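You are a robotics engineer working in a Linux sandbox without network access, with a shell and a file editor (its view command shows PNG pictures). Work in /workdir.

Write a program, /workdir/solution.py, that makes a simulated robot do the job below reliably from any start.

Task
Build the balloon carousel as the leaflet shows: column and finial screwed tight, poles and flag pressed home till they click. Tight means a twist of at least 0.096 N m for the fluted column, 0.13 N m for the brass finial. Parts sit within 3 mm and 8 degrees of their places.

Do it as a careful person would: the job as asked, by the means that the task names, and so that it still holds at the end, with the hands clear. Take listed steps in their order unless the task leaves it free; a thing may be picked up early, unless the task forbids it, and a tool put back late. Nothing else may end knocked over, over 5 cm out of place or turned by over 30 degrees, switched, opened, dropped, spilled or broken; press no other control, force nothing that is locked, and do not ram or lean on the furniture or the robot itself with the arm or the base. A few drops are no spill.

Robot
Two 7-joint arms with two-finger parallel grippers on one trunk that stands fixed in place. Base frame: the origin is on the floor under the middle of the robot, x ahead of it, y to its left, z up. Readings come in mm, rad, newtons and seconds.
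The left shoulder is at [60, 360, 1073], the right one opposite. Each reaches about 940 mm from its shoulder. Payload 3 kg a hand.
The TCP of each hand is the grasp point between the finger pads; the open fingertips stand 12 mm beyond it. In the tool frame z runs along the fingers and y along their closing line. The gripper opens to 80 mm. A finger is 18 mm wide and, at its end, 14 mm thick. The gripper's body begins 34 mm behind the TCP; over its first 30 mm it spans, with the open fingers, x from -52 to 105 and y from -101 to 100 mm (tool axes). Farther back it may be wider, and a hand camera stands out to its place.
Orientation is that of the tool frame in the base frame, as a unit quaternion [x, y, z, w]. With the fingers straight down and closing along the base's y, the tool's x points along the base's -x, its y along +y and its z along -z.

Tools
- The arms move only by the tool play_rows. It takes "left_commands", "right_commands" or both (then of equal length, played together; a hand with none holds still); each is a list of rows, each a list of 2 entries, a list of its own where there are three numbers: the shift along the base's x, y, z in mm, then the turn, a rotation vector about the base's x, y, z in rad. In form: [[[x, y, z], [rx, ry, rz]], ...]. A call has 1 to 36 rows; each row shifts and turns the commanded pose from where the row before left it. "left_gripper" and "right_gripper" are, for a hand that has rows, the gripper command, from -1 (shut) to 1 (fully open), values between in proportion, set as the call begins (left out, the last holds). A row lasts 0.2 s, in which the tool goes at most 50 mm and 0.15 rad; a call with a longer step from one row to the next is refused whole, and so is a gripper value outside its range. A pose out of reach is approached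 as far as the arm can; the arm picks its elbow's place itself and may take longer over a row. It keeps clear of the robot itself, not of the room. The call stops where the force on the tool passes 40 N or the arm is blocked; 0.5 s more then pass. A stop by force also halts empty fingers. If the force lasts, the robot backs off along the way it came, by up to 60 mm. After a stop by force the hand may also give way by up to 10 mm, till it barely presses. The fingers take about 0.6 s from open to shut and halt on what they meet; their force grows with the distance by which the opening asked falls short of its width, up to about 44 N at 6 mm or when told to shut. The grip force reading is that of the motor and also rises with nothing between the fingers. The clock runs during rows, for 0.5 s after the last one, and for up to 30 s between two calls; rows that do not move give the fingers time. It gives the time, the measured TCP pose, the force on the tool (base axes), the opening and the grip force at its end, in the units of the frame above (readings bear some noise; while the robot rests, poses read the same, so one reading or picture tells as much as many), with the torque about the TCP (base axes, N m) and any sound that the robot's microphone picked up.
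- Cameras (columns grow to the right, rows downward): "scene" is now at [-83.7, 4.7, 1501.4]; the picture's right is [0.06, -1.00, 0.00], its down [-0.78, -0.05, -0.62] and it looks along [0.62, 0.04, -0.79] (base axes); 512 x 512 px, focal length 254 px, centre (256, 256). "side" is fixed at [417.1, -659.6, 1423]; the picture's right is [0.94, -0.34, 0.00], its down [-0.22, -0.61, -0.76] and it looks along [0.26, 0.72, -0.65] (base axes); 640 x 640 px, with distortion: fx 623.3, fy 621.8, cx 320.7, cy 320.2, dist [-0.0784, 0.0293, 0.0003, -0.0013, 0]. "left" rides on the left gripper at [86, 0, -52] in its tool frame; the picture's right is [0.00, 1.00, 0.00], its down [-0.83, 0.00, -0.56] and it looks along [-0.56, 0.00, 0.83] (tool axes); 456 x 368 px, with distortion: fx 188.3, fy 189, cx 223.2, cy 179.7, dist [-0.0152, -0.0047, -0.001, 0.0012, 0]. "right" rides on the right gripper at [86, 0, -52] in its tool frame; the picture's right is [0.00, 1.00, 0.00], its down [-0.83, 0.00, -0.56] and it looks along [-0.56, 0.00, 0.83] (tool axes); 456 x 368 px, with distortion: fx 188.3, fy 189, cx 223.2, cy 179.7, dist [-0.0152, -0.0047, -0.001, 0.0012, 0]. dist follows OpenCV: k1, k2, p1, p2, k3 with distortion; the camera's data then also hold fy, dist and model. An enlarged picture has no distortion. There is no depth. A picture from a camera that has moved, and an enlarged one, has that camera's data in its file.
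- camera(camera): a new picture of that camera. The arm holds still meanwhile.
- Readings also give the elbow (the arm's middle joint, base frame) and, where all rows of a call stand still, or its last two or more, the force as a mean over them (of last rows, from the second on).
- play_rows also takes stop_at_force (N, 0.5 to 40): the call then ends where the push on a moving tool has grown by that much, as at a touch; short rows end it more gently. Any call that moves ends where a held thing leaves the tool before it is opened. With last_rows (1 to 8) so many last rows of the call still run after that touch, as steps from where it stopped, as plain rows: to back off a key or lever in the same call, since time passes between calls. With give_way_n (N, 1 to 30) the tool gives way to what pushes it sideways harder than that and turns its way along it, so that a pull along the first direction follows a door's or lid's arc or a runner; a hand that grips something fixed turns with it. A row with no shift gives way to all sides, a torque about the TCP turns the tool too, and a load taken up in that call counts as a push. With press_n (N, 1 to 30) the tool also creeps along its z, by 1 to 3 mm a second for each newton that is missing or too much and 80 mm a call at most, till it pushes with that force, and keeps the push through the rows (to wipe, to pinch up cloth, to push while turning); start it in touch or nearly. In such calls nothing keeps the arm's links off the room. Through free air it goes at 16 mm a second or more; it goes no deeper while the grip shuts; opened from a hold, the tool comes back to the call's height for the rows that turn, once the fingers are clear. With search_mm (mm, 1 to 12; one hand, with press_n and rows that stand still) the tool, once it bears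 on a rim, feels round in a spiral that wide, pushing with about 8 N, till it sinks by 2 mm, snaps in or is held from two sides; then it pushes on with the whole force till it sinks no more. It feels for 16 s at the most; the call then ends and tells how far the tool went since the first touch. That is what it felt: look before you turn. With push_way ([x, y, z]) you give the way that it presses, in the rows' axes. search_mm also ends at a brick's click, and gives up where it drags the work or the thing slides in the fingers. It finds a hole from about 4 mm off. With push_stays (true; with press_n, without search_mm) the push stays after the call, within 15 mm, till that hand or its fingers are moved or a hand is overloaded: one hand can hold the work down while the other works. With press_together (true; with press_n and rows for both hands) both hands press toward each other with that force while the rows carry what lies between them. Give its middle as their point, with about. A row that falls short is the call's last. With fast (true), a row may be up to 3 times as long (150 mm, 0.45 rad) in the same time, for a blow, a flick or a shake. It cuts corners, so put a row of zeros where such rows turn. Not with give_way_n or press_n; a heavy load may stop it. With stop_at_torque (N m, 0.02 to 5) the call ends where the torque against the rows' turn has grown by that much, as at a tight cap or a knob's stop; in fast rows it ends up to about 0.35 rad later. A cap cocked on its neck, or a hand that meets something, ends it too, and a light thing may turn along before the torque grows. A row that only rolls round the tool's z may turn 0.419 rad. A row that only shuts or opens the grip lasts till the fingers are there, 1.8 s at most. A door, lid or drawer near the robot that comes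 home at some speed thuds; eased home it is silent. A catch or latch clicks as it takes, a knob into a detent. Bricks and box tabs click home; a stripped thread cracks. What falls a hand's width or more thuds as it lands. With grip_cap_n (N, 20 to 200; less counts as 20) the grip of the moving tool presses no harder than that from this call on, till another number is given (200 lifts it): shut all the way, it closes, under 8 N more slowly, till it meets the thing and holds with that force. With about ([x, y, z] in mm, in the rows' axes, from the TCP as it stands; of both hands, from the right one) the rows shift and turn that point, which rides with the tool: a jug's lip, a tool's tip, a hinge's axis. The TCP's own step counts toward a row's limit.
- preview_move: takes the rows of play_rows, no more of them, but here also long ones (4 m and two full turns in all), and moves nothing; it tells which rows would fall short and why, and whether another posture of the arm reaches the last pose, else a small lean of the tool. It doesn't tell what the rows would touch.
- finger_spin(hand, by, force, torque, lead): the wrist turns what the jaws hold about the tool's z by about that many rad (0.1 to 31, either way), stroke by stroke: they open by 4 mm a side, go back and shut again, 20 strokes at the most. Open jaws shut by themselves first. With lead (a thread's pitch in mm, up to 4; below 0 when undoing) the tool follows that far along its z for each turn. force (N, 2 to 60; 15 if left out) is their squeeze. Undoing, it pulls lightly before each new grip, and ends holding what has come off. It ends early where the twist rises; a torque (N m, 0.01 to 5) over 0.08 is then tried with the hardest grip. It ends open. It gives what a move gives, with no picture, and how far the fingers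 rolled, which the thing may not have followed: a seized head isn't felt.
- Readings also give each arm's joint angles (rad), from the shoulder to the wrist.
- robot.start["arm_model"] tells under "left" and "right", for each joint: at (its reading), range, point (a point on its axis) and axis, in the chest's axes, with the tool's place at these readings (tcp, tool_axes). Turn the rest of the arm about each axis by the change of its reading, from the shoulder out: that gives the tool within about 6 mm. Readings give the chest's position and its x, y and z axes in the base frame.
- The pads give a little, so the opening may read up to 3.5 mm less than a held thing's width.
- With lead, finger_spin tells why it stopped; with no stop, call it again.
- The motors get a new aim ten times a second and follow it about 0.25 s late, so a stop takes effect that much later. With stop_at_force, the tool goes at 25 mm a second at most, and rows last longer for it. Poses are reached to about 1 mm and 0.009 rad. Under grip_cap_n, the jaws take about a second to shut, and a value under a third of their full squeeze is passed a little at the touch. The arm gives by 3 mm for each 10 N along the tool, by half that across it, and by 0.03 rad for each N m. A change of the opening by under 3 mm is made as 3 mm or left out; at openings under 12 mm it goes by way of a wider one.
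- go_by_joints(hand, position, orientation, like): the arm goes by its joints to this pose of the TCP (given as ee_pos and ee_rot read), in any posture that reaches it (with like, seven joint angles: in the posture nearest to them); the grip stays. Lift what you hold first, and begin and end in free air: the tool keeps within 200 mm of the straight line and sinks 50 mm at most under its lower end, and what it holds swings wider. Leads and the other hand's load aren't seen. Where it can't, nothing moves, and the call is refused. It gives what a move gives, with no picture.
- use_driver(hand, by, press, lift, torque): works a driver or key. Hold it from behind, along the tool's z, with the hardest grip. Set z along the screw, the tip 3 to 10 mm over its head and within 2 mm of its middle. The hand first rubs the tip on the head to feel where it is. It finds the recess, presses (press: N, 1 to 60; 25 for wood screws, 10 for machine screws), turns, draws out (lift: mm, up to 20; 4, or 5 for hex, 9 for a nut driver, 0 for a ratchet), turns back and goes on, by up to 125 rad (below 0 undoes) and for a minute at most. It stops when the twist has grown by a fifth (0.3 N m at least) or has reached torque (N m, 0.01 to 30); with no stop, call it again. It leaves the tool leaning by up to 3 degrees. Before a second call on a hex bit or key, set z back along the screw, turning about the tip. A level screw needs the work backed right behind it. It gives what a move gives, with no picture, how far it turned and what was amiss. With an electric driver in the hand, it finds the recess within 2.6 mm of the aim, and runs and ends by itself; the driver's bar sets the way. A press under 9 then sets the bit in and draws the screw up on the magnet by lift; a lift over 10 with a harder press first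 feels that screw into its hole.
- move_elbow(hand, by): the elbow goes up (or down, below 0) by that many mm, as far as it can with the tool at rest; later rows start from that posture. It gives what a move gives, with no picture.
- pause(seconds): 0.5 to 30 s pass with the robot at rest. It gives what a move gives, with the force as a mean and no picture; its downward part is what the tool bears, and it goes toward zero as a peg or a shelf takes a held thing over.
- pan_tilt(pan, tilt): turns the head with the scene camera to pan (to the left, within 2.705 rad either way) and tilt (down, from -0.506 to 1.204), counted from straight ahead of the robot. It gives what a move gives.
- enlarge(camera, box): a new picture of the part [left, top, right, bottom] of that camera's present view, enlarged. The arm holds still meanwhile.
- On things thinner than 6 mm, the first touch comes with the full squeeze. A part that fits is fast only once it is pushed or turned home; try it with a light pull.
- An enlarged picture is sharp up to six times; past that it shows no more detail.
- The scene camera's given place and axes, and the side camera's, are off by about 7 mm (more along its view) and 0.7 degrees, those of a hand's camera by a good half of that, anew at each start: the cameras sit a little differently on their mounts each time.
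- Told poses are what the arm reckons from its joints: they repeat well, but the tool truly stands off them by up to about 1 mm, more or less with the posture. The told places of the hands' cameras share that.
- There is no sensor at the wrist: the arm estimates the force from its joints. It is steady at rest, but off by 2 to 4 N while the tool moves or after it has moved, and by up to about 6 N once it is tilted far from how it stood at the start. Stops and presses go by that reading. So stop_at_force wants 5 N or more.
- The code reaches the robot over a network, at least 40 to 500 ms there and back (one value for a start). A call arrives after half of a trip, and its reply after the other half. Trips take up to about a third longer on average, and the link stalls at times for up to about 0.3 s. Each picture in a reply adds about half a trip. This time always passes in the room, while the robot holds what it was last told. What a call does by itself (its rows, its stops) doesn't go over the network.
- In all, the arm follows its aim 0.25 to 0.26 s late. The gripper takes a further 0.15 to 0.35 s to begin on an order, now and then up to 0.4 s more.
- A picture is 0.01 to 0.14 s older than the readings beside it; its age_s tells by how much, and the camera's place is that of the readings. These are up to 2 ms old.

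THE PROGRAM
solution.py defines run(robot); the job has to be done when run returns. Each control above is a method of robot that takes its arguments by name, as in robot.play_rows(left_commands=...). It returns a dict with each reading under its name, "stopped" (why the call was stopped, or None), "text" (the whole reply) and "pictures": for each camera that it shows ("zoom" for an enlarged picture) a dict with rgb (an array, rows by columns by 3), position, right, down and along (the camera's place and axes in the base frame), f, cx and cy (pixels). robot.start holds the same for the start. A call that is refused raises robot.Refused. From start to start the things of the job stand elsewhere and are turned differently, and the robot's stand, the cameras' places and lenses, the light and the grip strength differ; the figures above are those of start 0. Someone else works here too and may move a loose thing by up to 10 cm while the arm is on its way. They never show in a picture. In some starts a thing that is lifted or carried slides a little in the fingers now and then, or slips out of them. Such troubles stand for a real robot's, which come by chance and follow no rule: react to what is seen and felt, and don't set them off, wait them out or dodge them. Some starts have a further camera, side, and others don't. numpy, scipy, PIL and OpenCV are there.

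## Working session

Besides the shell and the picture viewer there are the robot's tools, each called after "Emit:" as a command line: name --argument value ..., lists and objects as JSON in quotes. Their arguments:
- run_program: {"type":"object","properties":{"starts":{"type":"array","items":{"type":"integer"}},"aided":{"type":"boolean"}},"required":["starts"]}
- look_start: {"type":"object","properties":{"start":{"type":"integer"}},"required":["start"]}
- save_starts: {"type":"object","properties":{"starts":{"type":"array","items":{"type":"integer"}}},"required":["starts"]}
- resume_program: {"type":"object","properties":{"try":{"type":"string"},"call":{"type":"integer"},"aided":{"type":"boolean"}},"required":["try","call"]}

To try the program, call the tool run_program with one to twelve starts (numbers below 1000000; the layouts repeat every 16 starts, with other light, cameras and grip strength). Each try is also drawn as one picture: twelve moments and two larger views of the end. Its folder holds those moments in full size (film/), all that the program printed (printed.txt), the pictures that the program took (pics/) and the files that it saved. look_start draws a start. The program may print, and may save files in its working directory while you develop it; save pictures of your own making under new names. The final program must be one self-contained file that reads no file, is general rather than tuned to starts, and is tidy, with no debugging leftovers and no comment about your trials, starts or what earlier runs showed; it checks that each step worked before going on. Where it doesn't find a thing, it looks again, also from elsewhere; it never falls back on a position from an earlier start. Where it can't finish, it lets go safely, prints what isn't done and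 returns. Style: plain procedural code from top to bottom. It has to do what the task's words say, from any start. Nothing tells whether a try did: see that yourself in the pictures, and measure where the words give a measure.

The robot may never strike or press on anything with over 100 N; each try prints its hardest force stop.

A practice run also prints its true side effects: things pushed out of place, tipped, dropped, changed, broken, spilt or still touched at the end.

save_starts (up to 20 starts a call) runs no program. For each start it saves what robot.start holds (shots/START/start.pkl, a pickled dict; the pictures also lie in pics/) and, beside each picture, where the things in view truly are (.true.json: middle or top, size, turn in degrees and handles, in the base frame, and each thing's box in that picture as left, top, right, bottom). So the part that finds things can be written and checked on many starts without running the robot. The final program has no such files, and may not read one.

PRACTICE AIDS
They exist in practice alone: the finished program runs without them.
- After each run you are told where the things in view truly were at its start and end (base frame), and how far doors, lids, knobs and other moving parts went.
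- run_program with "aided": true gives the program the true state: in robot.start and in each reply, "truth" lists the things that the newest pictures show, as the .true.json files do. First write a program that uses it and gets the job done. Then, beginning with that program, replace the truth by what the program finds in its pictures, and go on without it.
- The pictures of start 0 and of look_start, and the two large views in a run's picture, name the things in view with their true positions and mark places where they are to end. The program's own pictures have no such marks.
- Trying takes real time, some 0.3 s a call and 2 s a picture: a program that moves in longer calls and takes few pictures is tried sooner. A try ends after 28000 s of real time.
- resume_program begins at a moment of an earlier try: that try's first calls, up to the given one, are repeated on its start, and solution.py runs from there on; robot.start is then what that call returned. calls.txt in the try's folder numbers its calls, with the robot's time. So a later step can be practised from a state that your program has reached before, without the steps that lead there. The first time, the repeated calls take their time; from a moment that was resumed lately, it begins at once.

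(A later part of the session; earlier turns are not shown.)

```bash
cd /workdir; cat src/a_head.py src/b_parts.py src/c_vision.py
```

```text
"""Build the balloon carousel with two arms.

Lengths are in mm and angles in rad. A pose is a pair (place, axes), the axes
being the columns of a rotation matrix. A part's own frame has its origin at
its foot and its z along its axis.
"""
import re

import cv2
import numpy as np
from scipy import ndimage
from scipy.optimize import least_squares
from scipy.spatial import cKDTree
from scipy.spatial.distance import cdist
from scipy.spatial.transform import Rotation
from scipy.stats import siegelslopes

HANDS = ("left", "right")
UP = np.array([0.0, 0.0, 1.0])
LEVEL = np.eye(3)
FINGERS_DOWN = np.diag([-1.0, 1.0, -1.0])
CAMERA_AT = np.array([86.3, 0.0, -52.0])
CAMERA_LEAN = 0.5972
CAMERA_AXES = Rotation.from_euler("zy", [np.pi / 2, -CAMERA_LEAN]).as_matrix()

state = {}  # the latest readings, and all that is known about the cameras and the room
arms = {}  # the joints of each arm
things = {}  # the poses of the parts by name, but for one that is in a hand
seats = {}  # the poses of the parts that are on the carousel, in the base's frame
load = {}  # the part that is in a hand: its name, the hand, its pose in the tool frame and how it was taken


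class Setback(Exception):
    """A step did not go as it should have."""


# ---------------------------------------------------------------- geometry

def turn(vector):
    """Rotation matrices of rotation vectors."""
    vector = np.asarray(vector, float)
    return Rotation.from_rotvec(vector.reshape(-1, 3)).as_matrix().reshape(vector.shape[:-1] + (3, 3))


def turn_vector(axes):
    """Rotation vectors of rotation matrices."""
    return Rotation.from_matrix(axes.reshape(-1, 3, 3)).as_rotvec().reshape(axes.shape[:-2] + (3,))


def about(axis, angle):
    """Rotation matrices about x, y or z (0, 1, 2)."""
    return turn(np.multiply.outer(angle, LEVEL[axis]))


def unit(vector):
    return vector / np.maximum(np.linalg.norm(vector, axis=-1, keepdims=True), 1e-9)


def place_points(pose, points):
    """Points given in a pose's frame, in the outer frame; the pose may be many poses."""
    return points @ np.swapaxes(pose[1], -1, -2) + pose[0][..., None, :]


def compose(outer, inner):
    return outer[0] + (outer[1] @ inner[0][..., None])[..., 0], outer[1] @ inner[1]


def invert(pose):
    back = np.swapaxes(pose[1], -1, -2)
    return -(back @ pose[0][..., None])[..., 0], back


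def raised(pose, height):
    return pose[0] + height * UP, pose[1]


def heading(axes):
    """The direction of a frame's x, seen from above."""
    return np.arctan2(axes[..., 1, 0], axes[..., 0, 0])


def tilt(axes):
    """The angle between a frame's z and the vertical."""
    return np.arccos(np.clip(axes[..., 2, 2], -1, 1))


def wrap(angle, period=2 * np.pi):
    return (angle + period / 2) % period - period / 2


def ring(radius, height, count, centre=(0, 0)):
    angle = (np.arange(count) + 0.5) * 2 * np.pi / count
    return np.stack([centre[0] + radius * np.cos(angle), centre[1] + radius * np.sin(angle),
                     np.full(count, float(height))], 1)


def on_axis(low, high, count):
    return np.outer(np.linspace(low, high, count), UP)


def grid(*ranges):
    return np.stack(np.meshgrid(*ranges, indexing="ij"), -1).reshape(-1, len(ranges)).astype(float)


# ---------------------------------------------------------------- the parts

BASE_TOP = 42.0
SOCKETS = np.array([[46.0, 0, 0], [0, 46.0, 0], [-46.0, 0, 0], [0, -46.0, 0]])
PENNANT = np.array([[1.2, 0, 23.0], [20.0, 0, 29.0], [1.2, 0, 35.0]])
BULB = np.concatenate([ring(9, 27, 6), ring(11, 35, 8), ring(7, 42, 6), ring(5, 34, 5)])

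# profile: the outline as (radius, height, whether that corner shows as a line)
# circles: lines on flat faces as (x, y, height, radius, the way the face looks)
# marks:   (colour, points that show it, the share of them that should)
# key:     the middle and the radius of the patch that shows the first mark's colour
SHAPES = {
    "base": dict(
        profile=[(0, 0, 0), (55, 0, 0), (55, 3.5, 0), (67.8, 3.5, 0), (67.8, 8, 0), (62, 8, 0), (62, 30, 0),
                 (66.4, 30, 0), (66.5, 42, 1), (4, 42, 0), (4, 52.8, 0), (2.8, 54, 0), (0, 54, 0)],
        circles=[(x, y, 42.4, r, 1) for x, y, _ in SOCKETS for r in (7.5, 3.2)],
        marks=[("mahogany", np.concatenate([ring(26, 42, 12), ring(59, 42, 16)]), 0.6),
               ("brass", np.concatenate([ring(5.4, 42.4, 4, at) for at in SOCKETS]), 0.5)],
        key=((0, 0, 42), 55)),
    "column": dict(
        profile=[(0, 0, 0), (11.7, 0, 0), (11.8, 3.3, 0), (12.3, 3.3, 1), (12.3, 5.6, 1), (11.8, 5.6, 0),
                 (11.8, 96.4, 0), (12.3, 96.4, 1), (12.3, 98.6, 1), (11.8, 98.6, 0), (11.7, 101.2, 0), (2.7, 101.2, 1),
                 (2.7, 138, 0), (2, 139, 0), (0, 139, 0)],
        circles=[],
        marks=[("brass", on_axis(108, 136, 8), 0.7), ("cream", on_axis(12, 75, 10), 0.7)],
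        key=((0, 0, 120), 4)),
    "pole": dict(
        profile=[(0, 0, 0), (1.8, 0, 0), (2.9, 1.7, 0), (2.9, 11, 0), (6.1, 11, 0), (6.3, 28, 0), (5.3, 29.3, 0),
                 (2.9, 29.3, 0), (2.9, 119, 0), (1.3, 122, 0), (0, 122, 0)],
        circles=[],
        marks=[("brass", np.concatenate([ring(4, 16, 4), ring(4, 26, 4)]), 0.7), ("brass", on_axis(36, 75, 8), 0.7),
               ("brass", on_axis(80, 119, 8), 0.7)],
        key=((0, 0, 21), 6)),
    "balloon": dict(
        profile=[(0, 0, 0), (6.1, 0, 0), (7.7, 8, 1), (5.5, 8, 0), (5.6, 12.9, 1), (13.5, 26.8, 0), (15.2, 33.5, 0),
                 (14.6, 40.6, 0), (11.4, 46.5, 0), (3.4, 50, 0), (0, 50, 0)],
        circles=[(0, 0, 50, 3.4, 1), (0, 0, 0, 4.2, -1)],
        marks=[("own", BULB, 0.25), ("cream", BULB, 0.25), ("tinted", ring(4, 4, 6), 0.5)],
        key=((0, 0, 35), 12)),
    "canopy": dict(
        profile=[(0, 0, 0), (59.8, 0, 0), (59.7, 11.8, 1), (38, 12, 1), (11.7, 25, 1), (11.9, 37, 1), (11, 38, 0),
                 (0, 38, 0)],
        circles=[(x, y, 12.1, r, 1) for x, y, _ in SOCKETS for r in (7, 3.75)] + [(0, 0, 38, 3.55, 1)],
        marks=[("red", ring(56, 12, 24), 0.7), ("cream", ring(30, 16, 23), 0.25),
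               ("brass", np.concatenate([ring(5.5, 12, 4, at) for at in SOCKETS]), 0.4)],
        key=((0, 0, 12), 55)),
    "finial": dict(
        profile=[(0, 0, 0), (9.2, 0, 0), (12.1, 3, 0), (12.4, 12.5, 0), (11.4, 15.5, 0), (8.8, 19, 0), (6.2, 21, 0),
                 (2, 21, 0), (2, 27.7, 0), (1.4, 29, 0), (0, 29, 0)],
        circles=[(0, 0, 0, 3.6, -1)],
        marks=[("brass", np.concatenate([ring(9, 5, 6), ring(9, 13, 6), on_axis(8, 26, 4)]), 0.75)],
        key=((0, 0, 10), 10)),
    "flag": dict(
        profile=[(0, 0, 0), (6.4, 0, 1), (6.95, 10, 1), (2.8, 14.4, 0), (1.2, 14.6, 0), (1.1, 36, 0), (0, 36, 0)],
        circles=[(0, 0, 0, 3.3, -1)],
        marks=[("teal", np.array([[3, 0, 25], [3, 0, 33], [6, 0, 29], [10, 0, 29], [15, 0, 29.0]]), 0.4),
               ("cream", np.concatenate([ring(5, 2, 5), ring(5, 9, 5)]), 0.5), ("tinted", on_axis(17, 33, 6), 0.3)],
        key=((7.5, 0, 29), 4)),
}
# what shows how a round part is turned about its axis: a colour, points that have it, and the way that they face
TELLTALES = dict(
    canopy=("brass", np.concatenate([ring(5.4, 12, 8, at) for at in SOCKETS]), 2),
    flag=("teal", np.array([(x, 0, 29 + z * (20 - x) / 4) for x in range(3, 19, 2) for z in (-1, 0, 1)]), 1))
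LYING = dict(column=1.57, pole=1.6, balloon=1.35, finial=1.57, flag=1.68)  # a part's tilt when it has fallen over
COLOURS = ("red", "blue", "yellow", "green")
POLES = tuple(f"pole {number}" for number in (1, 2, 3, 4))
BALLOONS = tuple(f"balloon {colour}" for colour in COLOURS)
SEARCH_ORDER = ("canopy", *BALLOONS, "column", *POLES, "finial", "flag")


def kind_of(name):
    return name.split()[0]


def length_of(kind):
    return SHAPES[kind]["profile"][-1][1]


def radius_of(kind):
    return max(corner[0] for corner in SHAPES[kind]["profile"])


def key_of(kind):
    return np.array(SHAPES[kind]["key"][0], float)


def marks_of(name):
    return [(colour.replace("own", name.split()[-1]), *rest) for colour, *rest in SHAPES[kind_of(name)]["marks"]]


def radius_at(kind, level):
    """A part's radius at levels along its axis; below zero beyond its ends."""
    radius, height, _ = np.array(SHAPES[kind]["profile"][1:-1], float).T
    return np.interp(level, height + 1e-6 * np.arange(len(height)), radius, left=-9, right=-9)


def lowest(kind, pose):
    """The height of a part's lowest point."""
    radius, height, _ = np.array(SHAPES[kind]["profile"], float).T
    lean = tilt(pose[1])[..., None]
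    return pose[0][..., 2] + (height * np.cos(lean) - radius * np.sin(lean)).min(-1)


def make_balls(kind):
    """A part as balls (x, y, z, radius) in its own frame."""
    if kind in ("base", "canopy"):
        levels = {"base": [(64, 4), (61, 20), (61, 38), (52, 38), (42, 38), (30, 38), (16, 38), (0.1, 50)],
                  "canopy": [(56, 4), (56, 8), (47, 8), (37, 9), (27, 13), (17, 18), (8, 27), (8, 34)]}[kind]
        centres = np.concatenate([ring(r, z, max(1, int(2 * np.pi * r / 7))) for r, z in levels])
        return np.column_stack([centres, np.full(len(centres), 4.0)])
    chain = {"column": [(z, 12) for z in range(12, 91, 6)] + [(z, 3) for z in range(103, 137, 3)],
             "pole": [(z, 3) for z in range(3, 120, 4)] + [(z, 6.5) for z in (17, 21, 25)],
             "balloon": [(7, 7), (15, 7), (24, 10.5), (34.5, 15.5)],
             "finial": [(10, 11), (27, 2)],
             "flag": [(7, 7)] + [(z, 1.5) for z in range(16, 36, 3)]}[kind]
    balls = [(0, 0, z, r) for z, r in chain]
    if kind in ("column", "finial"):
        for height in {"column": (3, 99), "finial": (5, 11)}[kind]:
            balls += [(*centre, 3) for centre in ring(9.2, height, 10)]
    if kind == "flag":
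        balls += [(*centre, 2) for centre in ring(4.4, 2, 8)]
        balls += [(x, 0, z, 1.5) for x, z in ((5, 26), (5, 32), (9, 27), (9, 31), (13, 29), (18, 29))]
    return np.array(balls, float)


BALLS = {kind: make_balls(kind) for kind in SHAPES}


def balls_at(kind, pose):
    centres = place_points(pose, BALLS[kind][:, :3])
    return np.concatenate([centres, np.broadcast_to(BALLS[kind][:, 3:], centres.shape[:-1] + (1,))], -1)


# ---------------------------------------------------------------- pictures

def make_view(hand, picture, opening):
    """A picture with its camera's pose and the pose of the tool that carries the camera."""
    axes = turn(turn_vector(np.stack([picture["right"], picture["down"], picture["along"]], 1)))
    told = (np.array(picture["position"], float), axes)
    return dict(hand=hand, rgb=picture["rgb"], f=picture["f"], told=told, opening=opening,
                centre=np.array([picture["cx"], picture["cy"]]) - 0.5,
                tool=compose(told, invert((CAMERA_AT, CAMERA_AXES))))


def camera_pose(view, offset=None):
    """Where the camera truly is: its told pose, corrected by how it sits on its mount."""
    offset = state["offset"][view["hand"]] if offset is None else offset
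    return compose(view["told"], (offset[:3], turn(offset[3:])))


def project(view, points, offset=None):
    """Pixels and depths of points."""
    eye, axes = camera_pose(view, offset)
    seen = (points - eye) @ axes
    depth = np.maximum(seen[..., 2], 1.0)
    return seen[..., :2] / depth[..., None] * view["f"] + view["centre"], depth


def in_frame(view, pixels, border=3):
    height, width = view["rgb"].shape[:2]
    return ((pixels > border) & (pixels < [width - 1 - border, height - 1 - border])).all(-1)


def lookup(image, pixels):
    """Values at the nearest pixels."""
    column = np.clip(np.rint(pixels[..., 0]), 0, image.shape[1] - 1).astype(int)
    row = np.clip(np.rint(pixels[..., 1]), 0, image.shape[0] - 1).astype(int)
    return image[row, column]


def balance_white(views):
    """The table is grey and fills most of these pictures: its colour gives the camera's cast."""
    pixels = np.concatenate([view["rgb"][::4, ::4].reshape(-1, 3) for view in views]) + 1.0
    chroma = np.log(pixels[:, [0, 2]] / pixels[:, [1]])
    counts, reds, blues = np.histogram2d(*chroma.T, bins=100, range=[(-0.5, 0.5)] * 2)
    counts = ndimage.gaussian_filter(counts, 1.2)
    peaks = np.argwhere((counts == ndimage.maximum_filter(counts, 5)) & (counts > 0.35 * counts.max()))
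    red, blue = peaks[np.argmax(peaks[:, 1] - peaks[:, 0])]  # walls and paper are warmer than the table
    grey = np.linalg.norm(chroma - [reds[red] + 0.005, blues[blue] + 0.005], axis=1) < 0.04
    return np.median(pixels[grey], 0)


def balanced(view, blur):
    return cv2.GaussianBlur((view["rgb"] / state["white"][view["hand"]]).astype(np.float32), (0, 0), blur)


def colour_mask(view, colour):
    """The pixels of a view that have a named colour."""
    if "colours" not in view:
        hue, strength, light = cv2.split(cv2.cvtColor(balanced(view, 0.7), cv2.COLOR_RGB2HSV))
        hue = (hue + 60) % 360 - 60

        def having(low, high, least, most=1.1):
            return (hue > low) & (hue < high) & (strength > least) & (strength < most)

        view["colours"] = dict(
            table=(strength < 0.05) & (light > 0.3), cream=having(15, 75, 0.055, 0.3) & (light > 0.35),
            red=having(-16, 5, 0.3), mahogany=having(5, 18, 0.2), wood=having(27, 36, 0.4, 0.68),
            brass=having(24, 52, 0.58) | having(37, 52, 0.48), yellow=having(38, 52, 0.47),
            green=having(108, 150, 0.22), teal=having(160, 198, 0.2), blue=having(207, 236, 0.25),
            tinted=strength > 0.3)
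    return view["colours"][colour]


def gradients(view):
    """Slopes of the picture's three colours along its rows and columns, in units of its grain."""
    if "slopes" not in view:
        image = np.log(balanced(view, 1.0) + 0.2)
        slopes = [cv2.Sobel(image, cv2.CV_32F, *order, ksize=3) / 8 for order in ((1, 0), (0, 1))]
        grain = np.percentile(np.sqrt((slopes[0] ** 2 + slopes[1] ** 2).sum(2)), 30)
        view["slopes"] = [slope / (0.012 + 2 * grain) for slope in slopes]
    return view["slopes"]


def edge_strength(right, down, normal):
    """How much of an edge with this normal the slopes show."""
    across = right * normal[..., :1] + down * normal[..., 1:]
    along = right * normal[..., 1:] - down * normal[..., :1]
    return np.maximum(np.sqrt((across ** 2).sum(-1)) - 1.2 * np.sqrt((along ** 2).sum(-1)), 0)


def edge_maps(view):
    """For each pixel and twelve directions, how surely an edge runs there."""
    if "edges" not in view:
        right, down = gradients(view)
        xx, xy, yy = (right * right).sum(2), (right * down).sum(2), (down * down).sum(2)
        maps = []
        for angle in np.arange(12) * np.pi / 12:
            c, s = float(np.cos(angle)), float(np.sin(angle))
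            across = np.abs(c * c * xx + 2 * c * s * xy + s * s * yy)
            strength = np.maximum(np.sqrt(across) - 1.5 * np.sqrt(np.abs(xx + yy - across)), 0)
            maps.append((255 * strength / (strength + 1)).astype(np.uint8))
        view["edges"] = np.stack(maps, 2)
    return view["edges"]


# ---------------------------------------------------------------- what a part looks like

def outline(kind, eye, spacing):
    """Points and directions of the lines that a part shows to an eye, all in the part's frame."""
    shape = SHAPES[kind]
    radius, height, drawn = np.array(shape["profile"], float).T
    step_r, step_z = np.diff(radius), np.diff(height)
    distance, bearing = np.hypot(eye[0], eye[1]), np.arctan2(eye[1], eye[0])
    points, ways = [], []

    def add_line(start, end):
        count = int(round(np.linalg.norm(end - start) / spacing))
        share = (np.arange(count)[:, None] + 0.5) / max(count, 1)
        points.append(start + share * (end - start))
        ways.append(np.tile(unit(end - start), (count, 1)))

    def add_circle(x, y, z, r, keep):
        rim = ring(r, z, max(12, int(2 * np.pi * r / min(spacing, 0.6 * r))))
        rim = rim[keep(rim[:, :2] @ eye[:2] / r)]
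        points.append(rim + [x, y, 0])
        ways.append(np.cross(UP, rim) / r)

    def faces_eye(i, toward):
        return step_z[i] * (toward - radius[i]) - step_r[i] * (eye[2] - height[i]) > 0

    for i in range(1, len(radius) - 1):
        convex = step_r[i - 1] * step_z[i] - step_z[i - 1] * step_r[i] > 0

        def shows(toward):
            below, above = faces_eye(i - 1, toward), faces_eye(i, toward)
            return ((below != above) & convex) | (below & above & bool(drawn[i]))

        add_circle(0, 0, height[i], radius[i], shows)
        if step_z[i] > 0:
            cosine = (radius[i] + step_r[i] / step_z[i] * (eye[2] - height[i])) / max(distance, 1e-6)
            for side in (-1, 1) if abs(cosine) < 1 else ():
                angle = bearing + side * np.arccos(cosine)
                out = np.array([np.cos(angle), np.sin(angle), 0])
                add_line(radius[i] * out + height[i] * UP, radius[i + 1] * out + height[i + 1] * UP)
    for x, y, z, r, way in shape["circles"]:
        if way * (eye[2] - z) > 0.25 * np.linalg.norm(eye):
            add_circle(x, y, z, r, lambda toward: np.ones(len(toward), bool))
    if kind == "flag":
        add_line(PENNANT[0], PENNANT[1])
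        add_line(PENNANT[1], PENNANT[2])
    points, ways = np.concatenate(points), np.concatenate(ways)
    free = ~behind_solid(kind, eye, points, -0.3)
    return points[free], ways[free]


def behind_solid(kind, eye, points, margin):
    """Which points a part hides from an eye, all in the part's frame."""
    rays = eye - points
    flat = np.maximum((rays[:, :2] ** 2).sum(1), 1e-6)
    nearest = -(points[:, :2] * rays[:, :2]).sum(1) / flat
    half = (radius_of(kind) + 1) / np.sqrt(flat)
    ends = np.sort((np.array([0, length_of(kind)]) - points[:, 2:]) / (rays[:, 2:] + 1e-9), 1)
    first = np.clip(np.maximum(nearest - half, ends[:, 0]), 0.6 / np.linalg.norm(rays, axis=1), 1)
    last = np.clip(np.minimum(nearest + half, ends[:, 1]), first, 1)
    shares = np.concatenate([np.linspace(first, last, 20, axis=1), np.clip(nearest, first, last)[:, None]], 1)
    path = points[:, None] + shares[..., None] * rays[:, None]
    return (np.hypot(path[..., 0], path[..., 1]) < radius_at(kind, path[..., 2]) + margin).any(1)


def hand_boxes(opening):
    """The hand as boxes in the tool frame, each as its lowest and its highest corner."""
    gap = opening / 2
    boxes = [((-9, gap, -10), (9, gap + 14, 12)), ((-10.5, gap + 3, -34), (10.5, gap + 27, -10))]
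    boxes += [((a[0], -b[1], a[2]), (b[0], -a[1], b[2])) for a, b in boxes]
    boxes += [((-20, -102, -60), (20, 102, -34)), ((-31, -102, -100), (31, 102, -52)),
              ((-53, -30, -84), (-20, 30, -45)), ((20, -9, -92), (90, 9, -58)), ((76, -14, -82), (114, 14, -44))]
    return np.array(boxes, float)


def behind_fingers(tool, opening, eye, points):
    """Which points the hand hides from its own camera."""
    start, rays = (eye - tool[0]) @ tool[1], (points - eye) @ tool[1]
    boxes = hand_boxes(opening)[:5] + [[-1, -0.8, -1], [1, 0.8, 1]]
    shares = (boxes - start) / (rays[..., None, None, :] + 1e-9)
    enter, leave = shares.min(-2).max(-1), shares.max(-2).min(-1)
    return ((enter < leave) & (enter < 1) & (leave > 0)).any(-1)


def visible(view, points, skip=()):
    """Which points neither the hand, a board nor another known part hides."""
    eye = camera_pose(view)[0]
    free = ~behind_fingers(view["tool"], view["opening"], eye, points) & (points[:, 2] > ground(points) - 2)
    rays = unit(points - eye)
    for name, (place, axes) in things.items():
        kind = kind_of(name)
        middle = place + axes[:, 2] * length_of(kind) / 2 - eye
        bound = np.hypot(length_of(kind) / 2, radius_of(kind))
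        near = free & (middle @ middle - (rays @ middle) ** 2 < bound ** 2)
        if name not in skip and near.any():
            margin = -0.3 if kind in ("base", "canopy") else 0.5
            free[near] = ~behind_solid(kind, (eye - place) @ axes, (points[near] - place) @ axes, margin)
    return free


def seen_edges(view, kind, pose, skip):
    """The edges that a part at a pose would show in a view: points, pixels, normals and pixels per mm."""
    eye = (camera_pose(view)[0] - pose[0]) @ pose[1]
    spacing = {"base": 2.5, "canopy": 2.5, "column": 1.6, "pole": 1.5, "balloon": 1.1}.get(kind, 0.7)
    points, ways = outline(kind, eye, min(spacing, 4 * np.linalg.norm(eye - key_of(kind)) / view["f"]))
    points, ways = place_points(pose, points), ways @ pose[1].T
    pixels, depth = project(view, points)
    along = unit(project(view, points + 0.1 * ways)[0] - pixels)
    keep = in_frame(view, pixels)
    keep[keep] = visible(view, points[keep], skip)
    return points[keep], pixels[keep], along[keep][:, ::-1] * [1, -1], view["f"] / depth[keep]


def match_edges(view, kind, pose, skip, reach):
    """Each expected edge point with the nearest edge in the picture, looked for within a reach."""
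    points, pixels, normals, scale = seen_edges(view, kind, pose, skip)
    if len(points) < 8:
        return None
    span = max(2.0, reach * float(scale.mean()))
    steps = np.arange(-int(span) - 2, int(span) + 3)
    spots = (pixels[:, None] + steps[:, None] * normals[:, None]).astype(np.float32)
    right, down = [cv2.remap(slope, spots, None, cv2.INTER_LINEAR) for slope in gradients(view)]
    strength = edge_strength(right, down, normals[:, None])
    before, at, after = strength[:, :-2], strength[:, 1:-1], strength[:, 2:]
    sure = at ** 2 / (at ** 2 + 1) * ((at >= before) & (at > after))
    best = (np.arange(len(points)), (sure * np.sqrt(at) ** 0.5 * np.exp(-(steps[1:-1] / span) ** 2)).argmax(1))
    bend = np.minimum(before[best] - 2 * at[best] + after[best], -1e-6)
    miss = steps[1:-1][best[1]] + np.clip((before[best] - after[best]) / (2 * bend), -0.5, 0.5)
    return dict(view=view, points=points, normals=normals, scale=scale, sure=sure[best], miss=miss / scale,
                aim=(pixels * normals).sum(1) + miss, grain=np.hypot(0.5 / scale, 0.15))


def surety(finding):
    """A finding is a pose and how sure it is."""
    return finding[1]


def slide(views, kind, pose, skip, ways, reach):
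    """Shift a pose along two directions to where its edges best meet the pictures'; also tell how well they do."""
    step = reach / 14
    shifts = grid(*[np.arange(-14, 15) * step] * 2) @ ways
    total, count = np.zeros(len(shifts)), 20
    for view in views:
        points, _, normals, scale = seen_edges(view, kind, pose, skip)
        if len(points) >= 8:
            size = 2 * int(0.5 * step * scale.mean()) + 1
            layer = np.rint(np.arctan2(normals[:, 1], normals[:, 0]) * 12 / np.pi).astype(int) % 12
            pixels = np.rint(project(view, points + shifts[:, None])[0]).astype(int)
            pixels = np.clip(pixels, 0, np.array(view["rgb"].shape[1::-1]) - 1)
            low, high = pixels.min((0, 1)), pixels.max((0, 1)) + 1
            maps = cv2.dilate(edge_maps(view)[low[1]:high[1], low[0]:high[0]], np.ones((size, size), np.uint8))
            total += maps[pixels[..., 1] - low[1], pixels[..., 0] - low[0], layer].sum(1) / 255
            count += len(points)
    total = total / count - 0.02 * np.linalg.norm(shifts, axis=1) / reach
    return (pose[0] + shifts[total.argmax()], pose[1]), total.max()


def spin(views, kind, pose):
    """Turn a part about its own axis to where the pictures show its telltale colour, if they show it at all."""
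    colour, points, face = TELLTALES[kind]
    angles = np.linspace(-1, 1, 181) * (np.pi / 4 if kind == "canopy" else np.pi)
    poses, score = (pose[0], pose[1] @ about(2, angles)), -0.03 * np.abs(angles)
    for view in views:
        share = lookup(colour_mask(view, colour), project(view, place_points(poses, points))[0]).mean(-1)
        if share.max() > 0.4:
            score += (share - 0.3) * (0.15 + np.abs(poses[1][..., face] @ unit(camera_pose(view)[0] - pose[0])))
    return pose[0], poses[1][score.argmax()]


def fit(views, kind, pose, skip, spread, frame=LEVEL, pivot=None, reaches=(2.5, 1.5, 1.0, 0.6, 0.4), riders=()):
    """Fit a part's edges, and those of any parts that ride on it, to the pictures' edges.

    The spread tells how far the part may shift along and turn about the axes of a frame, at a pivot on its own axis.
    Returns the pose and the share of its edges that the pictures bear out.
    """
    if kind in TELLTALES:
        pose = spin(views, kind, pose)
    middle = UP * (key_of(kind) if pivot is None else pivot)
    place, axes = pose[0] + pose[1] @ middle, pose[1]
    stiffness = np.diag(1 / np.asarray(spread, float) ** 2)
    moved, support = np.zeros(6), 0.0
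    for reach in reaches:
        now = (place - axes @ middle, axes)
        bodies = [(kind, now, skip)] + [(kind_of(name), compose(now, seat), [name]) for name, seat in riders]
        found = [match_edges(view, *body, reach) for view in views for body in bodies]
        found = [match for match in found if match]
        if not found:
            return pose, 0.0
        slopes = []
        for match in found:
            eye, camera = camera_pose(match["view"])
            seen = (match["points"] - eye) @ camera
            normal = match["normals"]
            pull = np.column_stack([normal, -(normal * seen[:, :2]).sum(1) / seen[:, 2]]) @ camera.T
            slopes.append(np.concatenate([pull @ frame, np.cross(match["points"] - place, pull) @ frame], 1))
        slopes = np.concatenate(slopes)
        miss, sure, grain = [np.concatenate([match[key] for match in found]) for key in ("miss", "sure", "grain")]
        change = np.zeros(6)
        for width in (0.8 * reach, 0.5 * reach, 0.3 * reach, 0.3 * reach):
            left = miss - slopes @ change
            weight = sure / (1 + left ** 2 / (width ** 2 + grain ** 2)) ** 2 / grain ** 2 * 25 * len(found) / len(miss)
            change = np.linalg.solve((slopes.T * weight) @ slopes + stiffness,
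                                     (slopes.T * weight) @ miss - stiffness @ moved)
        support = float(np.mean(sure * np.exp(-((miss - slopes @ change) / (2.5 * grain)) ** 2)))
        moved += change
        place, axes = place + frame @ change[:3], turn(frame @ change[3:]) @ axes
    return (place - axes @ middle, axes), support
```

```bash
cd /workdir; cat src/d_find.py
```

```text
# ---------------------------------------------------------------- the room

SMALL_BOARD, LARGE_BOARD, HOLE_FLOOR = 14.0, 18.0, 7.0  # heights over the table
CELL = 4.0
MAP_X, MAP_Y = np.arange(400, 1080, CELL), np.arange(-640, 720, CELL)


def on_map(layer, points):
    return lookup(layer, (points[..., 1::-1] - [MAP_Y[0], MAP_X[0]]) / CELL)


def ground(points):
    """The height of the table, or of a board on it, under points."""
    return state["table"] + on_map(state["boards"], points)


def share_seen(views, colour, points, blur=0.0):
    """Of the views that show each point, the share in which it has a colour; and how many do show it."""
    hits, seen = np.zeros(points.shape[:-1]), np.zeros(points.shape[:-1])
    for view in views:
        pixels, depth = project(view, points)
        inside = in_frame(view, pixels)
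        inside[inside] = depth[inside] < lookup(view["sight"], pixels[inside])
        if inside.any():
            size = max(0.3, blur * view["f"] / float(np.median(depth[inside])))
            mask = cv2.GaussianBlur(colour_mask(view, colour).astype(np.float32), (0, 0), size)
            hits += lookup(mask, pixels) * inside
            seen += inside
    return hits / (seen + 0.3), seen


def mark_sight(views, sought=None, skip=()):
    """Note how far each pixel sees before the fingers or a known part cut it off; one like the sought blinds it."""
    for view in views:
        bodies = [(place_points(view["tool"], grid(*zip(low, high))), False)
                  for low, high in hand_boxes(view["opening"])[:4] + [[-2], [2]]]
        for name in sorted(things.keys() - {sought, *skip}):
            rims = [ring(radius, height, 10) for radius, height, _ in SHAPES[kind_of(name)]["profile"]]
            bodies.append((place_points(things[name], np.concatenate(rims)),
                           sought and marks_of(name)[0][0] == marks_of(sought)[0][0]))
        shadows = [(*project(view, points), alike) for points, alike in bodies]
        shadows = [(0 if alike else int(depth.max()), pixels) for pixels, depth, alike in shadows if depth.min() > 20]
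        view["sight"] = np.full(view["rgb"].shape[:2], 9999, np.int16)
        for depth, pixels in sorted(shadows, key=lambda shadow: -shadow[0]):
            cv2.fillConvexPoly(view["sight"], cv2.convexHull(np.rint(pixels).astype(np.int32)), depth)


def table_cells(views):
    """The cells of the map, how bare the table is at each and how many views show it."""
    mark_sight(views)
    cells = grid(MAP_X, MAP_Y, [state["table"]]).reshape(len(MAP_X), len(MAP_Y), 3)
    return cells, *share_seen(views, "table", cells)


def map_room(views):
    """Find the table's front edge, the wall at its left end and the leaflets that stand at its back."""
    cells, bare, _ = table_cells(views)
    labels = ndimage.label(ndimage.uniform_filter(bare, 5) > 0.35)[0]
    top = labels == 1 + np.bincount(labels.ravel())[1:].argmax()
    front = MAP_X[int(np.median(top.argmax(0)[top.any(0)]))]
    end = max(MAP_Y[-1 - int(np.median(top[:, ::-1].argmax(1)[top.any(1)]))], arms["left"]["point"][0, 1] + 66)
    back, sheet = np.full(len(MAP_Y), MAP_X[-1]), [np.zeros((0, 3))]
    covered = (bare < 0.2) & (cells[..., 0] > front + 320) & (cells[..., 1] < end)
    labels, count = ndimage.label(ndimage.binary_opening(covered, np.ones((8, 8))))
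    for label in range(1, count + 1):
        blob = labels == label
        deep = blob.sum(0) > 15
        if deep.sum() > 25:
            slope, level = siegelslopes(MAP_X[blob.argmax(0)[deep]], MAP_Y[deep])
            line = level + slope * MAP_Y - CELL
            under = ndimage.binary_dilation(deep & (MAP_X[blob.argmax(0)] < line + 40), iterations=2)
            back[under] = line[under]
            feet = np.column_stack([line + 9, MAP_Y, np.full(len(line), state["table"])])[under][::3]
            sheet.append((feet[:, None] + np.outer(np.arange(0, 320, 13), [0.5, 0, 0.87])).reshape(-1, 3))
    sheet = np.concatenate(sheet)
    state.update(front=front, wall=end + 4, back=back, sheet=np.column_stack([sheet, np.full(len(sheet), 9.0)]))


def board_corners(views, cells, height):
    """The corners of a board that covers some cells: it shows wood both at its foot and at its top."""
    low, high = cells.min(0) - 10, cells.max(0) + 10
    rows, columns = np.arange(low[0], high[0]), np.arange(low[1], high[1])
    fine = grid(rows, columns, [state["table"]]).reshape(len(rows), len(columns), 3)
    wood = np.minimum(*(share_seen(views, "wood", fine + level * UP)[0] for level in (1, height - 2)))
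    solid = ndimage.binary_opening(wood > 0.5, np.ones((9, 9)))
    return cv2.boxPoints(cv2.minAreaRect((fine[solid] if solid.any() else cells)[:, :2].astype(np.float32)))


def map_table(views):
    """Find the boards, and what else lies on the table besides the known parts."""
    cells, bare, seen = table_cells(views)
    within = (cells[..., 0] > state["front"]) & (cells[..., 0] < state["back"]) & (cells[..., 1] < state["wall"] - 8)
    wood = (share_seen(views, "wood", cells + SMALL_BOARD * UP)[0] > 0.35) & within
    wood = ndimage.binary_opening(ndimage.binary_closing(wood, np.ones((5, 5))), np.ones((5, 5)))
    labels, count = ndimage.label(wood)
    boards, rims = np.zeros(wood.shape), [np.zeros((0, 4))]
    for patch in (cells[labels == label] for label in range(1, count + 1)):
        height = LARGE_BOARD if len(patch) * CELL ** 2 > 16000 else SMALL_BOARD
        corners, inside = board_corners(views, patch, height), np.ones(wood.shape, bool)
        for start, end in zip(corners, np.roll(corners, -1, 0)):
            inward = unit(corners.mean(0) - (start + end) / 2)
            inside &= (cells[..., :2] - start) @ inward > 1
            edge = np.linspace(start, end, 3 + int(np.linalg.norm(end - start) / 3))[1:-1] + 1.5 * inward
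            rims.append(np.column_stack([edge, np.tile([state["table"] + height - 2, 2.5], (len(edge), 1))]))
        boards[inside] = height
    low = within & (bare < 0.1) & (seen > 0) & ~ndimage.binary_dilation(boards > 0, iterations=7)
    for name, pose in things.items():
        low &= cKDTree(balls_at(kind_of(name), pose)[:, :2]).query(cells[..., :2])[0] > 35
    low = ndimage.binary_dilation(ndimage.binary_opening(low, np.ones((3, 3))), iterations=2)
    state.update(boards=boards, around_boards=ndimage.maximum_filter(boards, 7), rims=np.concatenate(rims),
                 heights=np.maximum(boards, 55.0 * low))


# ---------------------------------------------------------------- finding parts

def colour_score(views, name, pose, blur=1.0):
    """How well the pictures show a part's colours at a pose, or at many; 1 is enough."""
    marks = marks_of(name)
    score = 1.0
    for colour, points, enough in marks:
        share = share_seen(views, colour, place_points(pose, points), blur)[0]
        score = score * (share.mean(-1) / enough) ** (1 / len(marks))
    return score


def inside_others(points, skip):
    """Which points lie within a known part or behind a leaflet."""
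    x, y, z = np.moveaxis(points, -1, 0)
    inside = x > np.interp(y, MAP_Y, state["back"]) + 0.4 * (z - state["table"] - 20)
    for name, (place, axes) in things.items():
        if name not in skip:
            local = (points - place) @ axes
            margin = 0 if kind_of(name) in ("base", "canopy") else 3
            inside |= np.hypot(local[..., 0], local[..., 1]) < margin + radius_at(kind_of(name), local[..., 2])
    return inside


def drop_of(name, pose):
    """How far a part at a pose, or at many, is above the nearest thing that it could rest on."""
    kind = kind_of(name)
    above = lowest(kind, pose) - state["table"]
    core = place_points(pose, on_axis(0, length_of(kind), 3))
    middle = core[..., 1, :]
    levels = [on_map(state["boards"], core).min(-1), on_map(state["around_boards"], core[..., :2, :]).max(-1)]
    if kind == "pole":
        levels = [np.where(tilt(pose[1]) < 0.3, HOLE_FLOOR, level) for level in levels]
    for wide in things.keys() & {"base", "canopy"} - {name}:
        over = np.linalg.norm((middle - things[wide][0])[..., :2], axis=-1) < radius_of(wide)
        levels.append(np.where(over, things[wide][0][2] + key_of(wide)[2] - state["table"], levels[0]))
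    drops = above[..., None] - np.stack(levels, -1)
    return np.take_along_axis(drops, np.abs(drops).argmin(-1)[..., None], -1)[..., 0] * (state["table"] > 0)


def attitudes(kind, count, dice):
    """Ways in which a part may stand, lie or lean, drawn at random."""
    if kind == "base":
        lean = np.zeros(count)
    elif kind == "canopy":
        lean = dice.uniform(0, 0.6, count) * (dice.random(count) < 0.3)
    else:
        way = dice.random(count)
        lying = dice.normal(LYING[kind], 0.08, count)
        lean = np.where(way < 0.15, 0, np.where(way < 0.75, lying, dice.uniform(0, 2, count)))
    roll = dice.uniform(0, 2 * np.pi, count)
    if kind == "flag":
        roll = np.where(lean > 1.3, dice.choice([-1.57, 1.57], count) + dice.normal(0, 0.35, count), roll)
    return about(2, dice.uniform(0, 2 * np.pi, count)) @ about(1, lean) @ about(2, roll)


def guesses(views, name, spots):
    """Likely poses of a part by its colours, the best first; its key patch is sought among the given spots."""
    kind = kind_of(name)
    key, size = key_of(kind), SHAPES[kind]["key"][1]
    colour, _, enough = marks_of(name)[0]
    spots = spots[share_seen(views, colour, spots, 0.5 * size)[0] > 0.5 * enough]
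    spots = spots[~inside_others(spots, [name])]
    if not len(spots):
        return []
    dice = np.random.default_rng(len(spots))
    count = 40000 if kind in ("pole", "column", "flag") else 8000
    keys, axes = spots[dice.integers(len(spots), size=count)], attitudes(kind, count, dice)
    long = length_of(kind) > 100
    for jitter in (4, 3, 2, 1.5, 1, 0):
        pose = (keys - axes @ key, axes)
        core = place_points(pose, on_axis(0.1 * length_of(kind), 0.9 * length_of(kind), 5))
        score = (1 - inside_others(core, [name]).mean(-1)) / (1 + (drop_of(name, pose) / (7 + 2 * jitter)) ** 4)
        score *= np.where(tilt(axes) < 0.15, 1, 0.9)
        score[score > 0.3] *= colour_score(views, name, (pose[0][score > 0.3], axes[score > 0.3]), 0.8 + 0.4 * jitter)
        best = []
        while len(best) < 12 and score.max() > 0.3:
            best.append(score.argmax())
            same = np.linalg.norm(keys - keys[best[-1]], axis=1) < max(14, size)
            if long or kind == "flag":
                same = np.linalg.norm(np.cross(keys - keys[best[-1]], axes[best[-1], :, 2]), axis=1) < 14
                same &= axes[:, :, 2] @ axes[best[-1], :, 2] > 0.9
            score[same] = -np.abs(score[same])
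        if not jitter or not best:
            return [(pose[0][i], axes[i]) for i in best if -score[i] > 0.5]
        best = np.repeat(best, 250)
        shake = dice.normal(size=(len(best), 7)) * dice.random((len(best), 1)) * jitter
        shake[::250] = 0
        keys = keys[best] + shake[:, :3] + axes[best, :, 2] * shake[:, 6:] * (3 if long else 0)
        swing = {"base": [0, 0, 0.08], "canopy": [0.015, 0.015, 0.08], "flag": [0.08] * 3}.get(kind, [0.015] * 3)
        axes = turn(shake[:, 3:6] * swing) @ axes[best]


def views_of(views, place):
    return [view for view in views if in_frame(view, project(view, place)[0], 12)]


def settle_pose(views, name, guess):
    """The best fitting pose near a guess, with the share of its edges that the pictures bear out."""
    kind, skip = kind_of(name), [name]
    middle = guess[0] + guess[1] @ key_of(kind)
    views = views_of(views, middle)

    def slid(axes):
        pose = (middle - axes @ key_of(kind), axes)
        return slide(views, kind, raised(pose, -drop_of(name, pose)), skip, LEVEL[:2], 8)

    found = []
    if tilt(guess[1]) < 0.25 or kind in ("balloon", "finial"):
        pose, depth = slid(about(2, heading(guess[1])))[0], 1.0
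        if not state["table"]:
            pose, depth = slide(views, kind, pose, skip, LEVEL[::2], 10)[0], 4.0
        found.append(fit(views, kind, pose, skip, [4, 4, depth, 0.003, 0.003, 0.15]))
        if found[0][1] > 0.55 or kind == "base":
            return found[0]
    tries = about(2, np.array([0, -0.12, 0.12, -0.25, 0.25] if kind == "flag" else [0])) @ guess[1]
    if kind in ("balloon", "finial"):
        tries = [*about(2, np.arange(30) * np.pi / 15) @ about(1, LYING[kind]),
                 *about(2, np.arange(8) * np.pi / 4) @ about(1, 0.75)]
    for pose, _ in sorted(map(slid, tries), key=surety)[-3:]:
        pose, support = fit(views, kind, pose, skip, [4, 4, 2, 0.2, 0.2, 0.2], reaches=(3, 2.5, 2, 1.5, 1, 0.6, 0.4))
        found.append((pose, support * 0.8))
        pose = slide(views, kind, raised(pose, -drop_of(name, pose)), skip, LEVEL[:2], 5)[0]
        pose, support = fit(views, kind, pose, skip, [4, 4, 0.4, 0.03, 0.03, 0.1], pivot=0.35 * length_of(kind))
        found.append((pose, support * 0.92))
    return max(found, key=surety)


def search(views, name, spots):
    """The pose at which the pictures best show a part, and how sure that is."""
    mark_sight(views, name)
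    best = (None, 0.0)
    for guess in guesses(views, name, spots)[:8]:
        pose, support = settle_pose(views, name, guess)
        sure = support * min(1.0, float(colour_score(views, name, pose)))
        best = (pose, sure) if sure > best[1] else best
        if sure > 0.5:
            break
    return best


def spots_for(name):
    """Places where a part's key patch may be: over the table, and over the carousel."""
    spots = grid(np.arange(state["front"], 1000, 4), np.arange(-600, state["wall"], 4),
                 state["table"] + np.arange(4, 150 if name == "column" else 64, 6))
    return np.concatenate([spots, things["base"][0] + grid(*[np.arange(-68, 69, 4)] * 2, np.arange(64, 200, 6))])


def set_base(pose):
    """Note the base's pose; the parts on it go along."""
    things["base"] = pose
    things.update({name: compose(pose, seat) for name, seat in seats.items()})


def top_piece():
    """The widest part that shows from above, the base or the canopy on it, and its seat."""
    return ("canopy", seats["canopy"]) if "canopy" in seats else ("base", (np.zeros(3), LEVEL))


def base_turn(views, most):
    """By what angle, up to some, the base has to be turned for the pictures to show the carousel's colours."""
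    angles = np.arange(-most, most, 0.02)
    bases = (np.tile(things["base"][0], (len(angles), 1)), about(2, angles) @ things["base"][1])
    mark_sight(views, skip=seats.keys() & {*POLES, *BALLOONS})
    score = -0.1 * np.abs(angles)
    for name, seat in [("base", (np.zeros(3), LEVEL)), *seats.items()]:
        for colour, points, _ in marks_of(name):
            score += share_seen(views, colour, place_points(compose(bases, seat), points), 1.0)[0].mean(-1)
    return angles[score.argmax()]


def fit_carousel(views, place, most):
    """The base's pose near a place, turned from its last by up to some angle, and how well the pictures bear it out."""
    (name, seat), last = top_piece(), things["base"]
    riders = [(pole, seats[pole]) for pole in POLES if pole in seats and name == "base"]
    set_base((place, last[1]))
    swing, fits = base_turn(views, most), []
    for angle in [0, swing] if abs(swing) > 0.03 else [0]:
        set_base((place, about(2, angle) @ last[1]))
        pose, sure = fit(views, name, things[name], [name], [3, 3, 0.5, 0.002, 0.002, 0.1], riders=riders)
        found, axes = compose(pose, invert(seat))
        fits.append(((found, about(2, heading(axes))), sure))
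    set_base(last)
    return max(fits, key=surety)


def known_balls(skip):
    """All known parts but some, as balls."""
    balls = [balls_at(kind_of(name), pose) for name, pose in things.items() if name not in skip]
    return np.concatenate([np.zeros((0, 4)), *balls])


def hidden(eyes, points, skip):
    """For many places of a camera, whether a known part stands between it and a point."""
    balls, rays = known_balls(skip), unit(eyes - points)[:, None]
    offsets = balls[:, :3] - np.broadcast_to(points, eyes.shape)[:, None]
    along = (offsets * rays).sum(-1)
    return ((along > 12) & ((offsets ** 2).sum(-1) - along ** 2 < (balls[:, 3] + 3) ** 2)).any(1)


def calibrate(views, hand):
    """Find how a hand's camera sits on its mount from its views of the base; returns the base as that arm has it."""
    views = views_of([view for view in views if view["hand"] == hand], things["base"][0] + BASE_TOP * UP)
    base = things["base"]
    for reach in (16, 6, 3):
        matches = []
        for view in views:
            pose = max((slide([view], "base", raised(base, height), ["base"], LEVEL[:2], reach)
                        for height in np.linspace(-reach, reach, 7)), key=surety)[0]
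            pose, support = fit([view], "base", pose, ["base"], [5, 5, 5, 0.02, 0.02, 0.05], reaches=(3, 2, 1, 0.6))
            if support > 0.3:
                match = match_edges(view, "base", pose, ["base"], 0.6)
                weight = match["sure"] * np.exp(-(match["miss"] / (2.5 * match["grain"])) ** 2) / match["grain"]
                matches.append(dict(match, points=(match["points"] - pose[0]) @ pose[1],
                                    weight=weight * np.sqrt(8 / max(len(weight), 200)) / match["scale"]))

        def misses(values):
            parts = [values[4:] / [2.5, 2.5, 6, 0.007, 0.007, 0.007], (values[:4] - start[:4]) / [20, 20, 20, 0.2]]
            for match in matches:
                points = place_points((values[:3], about(2, values[3])), match["points"])
                pixels = project(match["view"], points, values[4:])[0]
                parts.append(((pixels * match["normals"]).sum(1) - match["aim"]) * match["weight"])
            return np.concatenate(parts)

        start = np.r_[base[0], heading(base[1]), state["offset"][hand]]
        best = least_squares(misses, start, x_scale=[1, 1, 1, 0.01, 1, 1, 1, 0.004, 0.004, 0.004]).x
        base, state["offset"][hand] = (best[:3], about(2, best[3])), best[4:]
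    if len(matches) < len(views) - 1:
        raise Setback("the base did not stay where it was")
    return base
```

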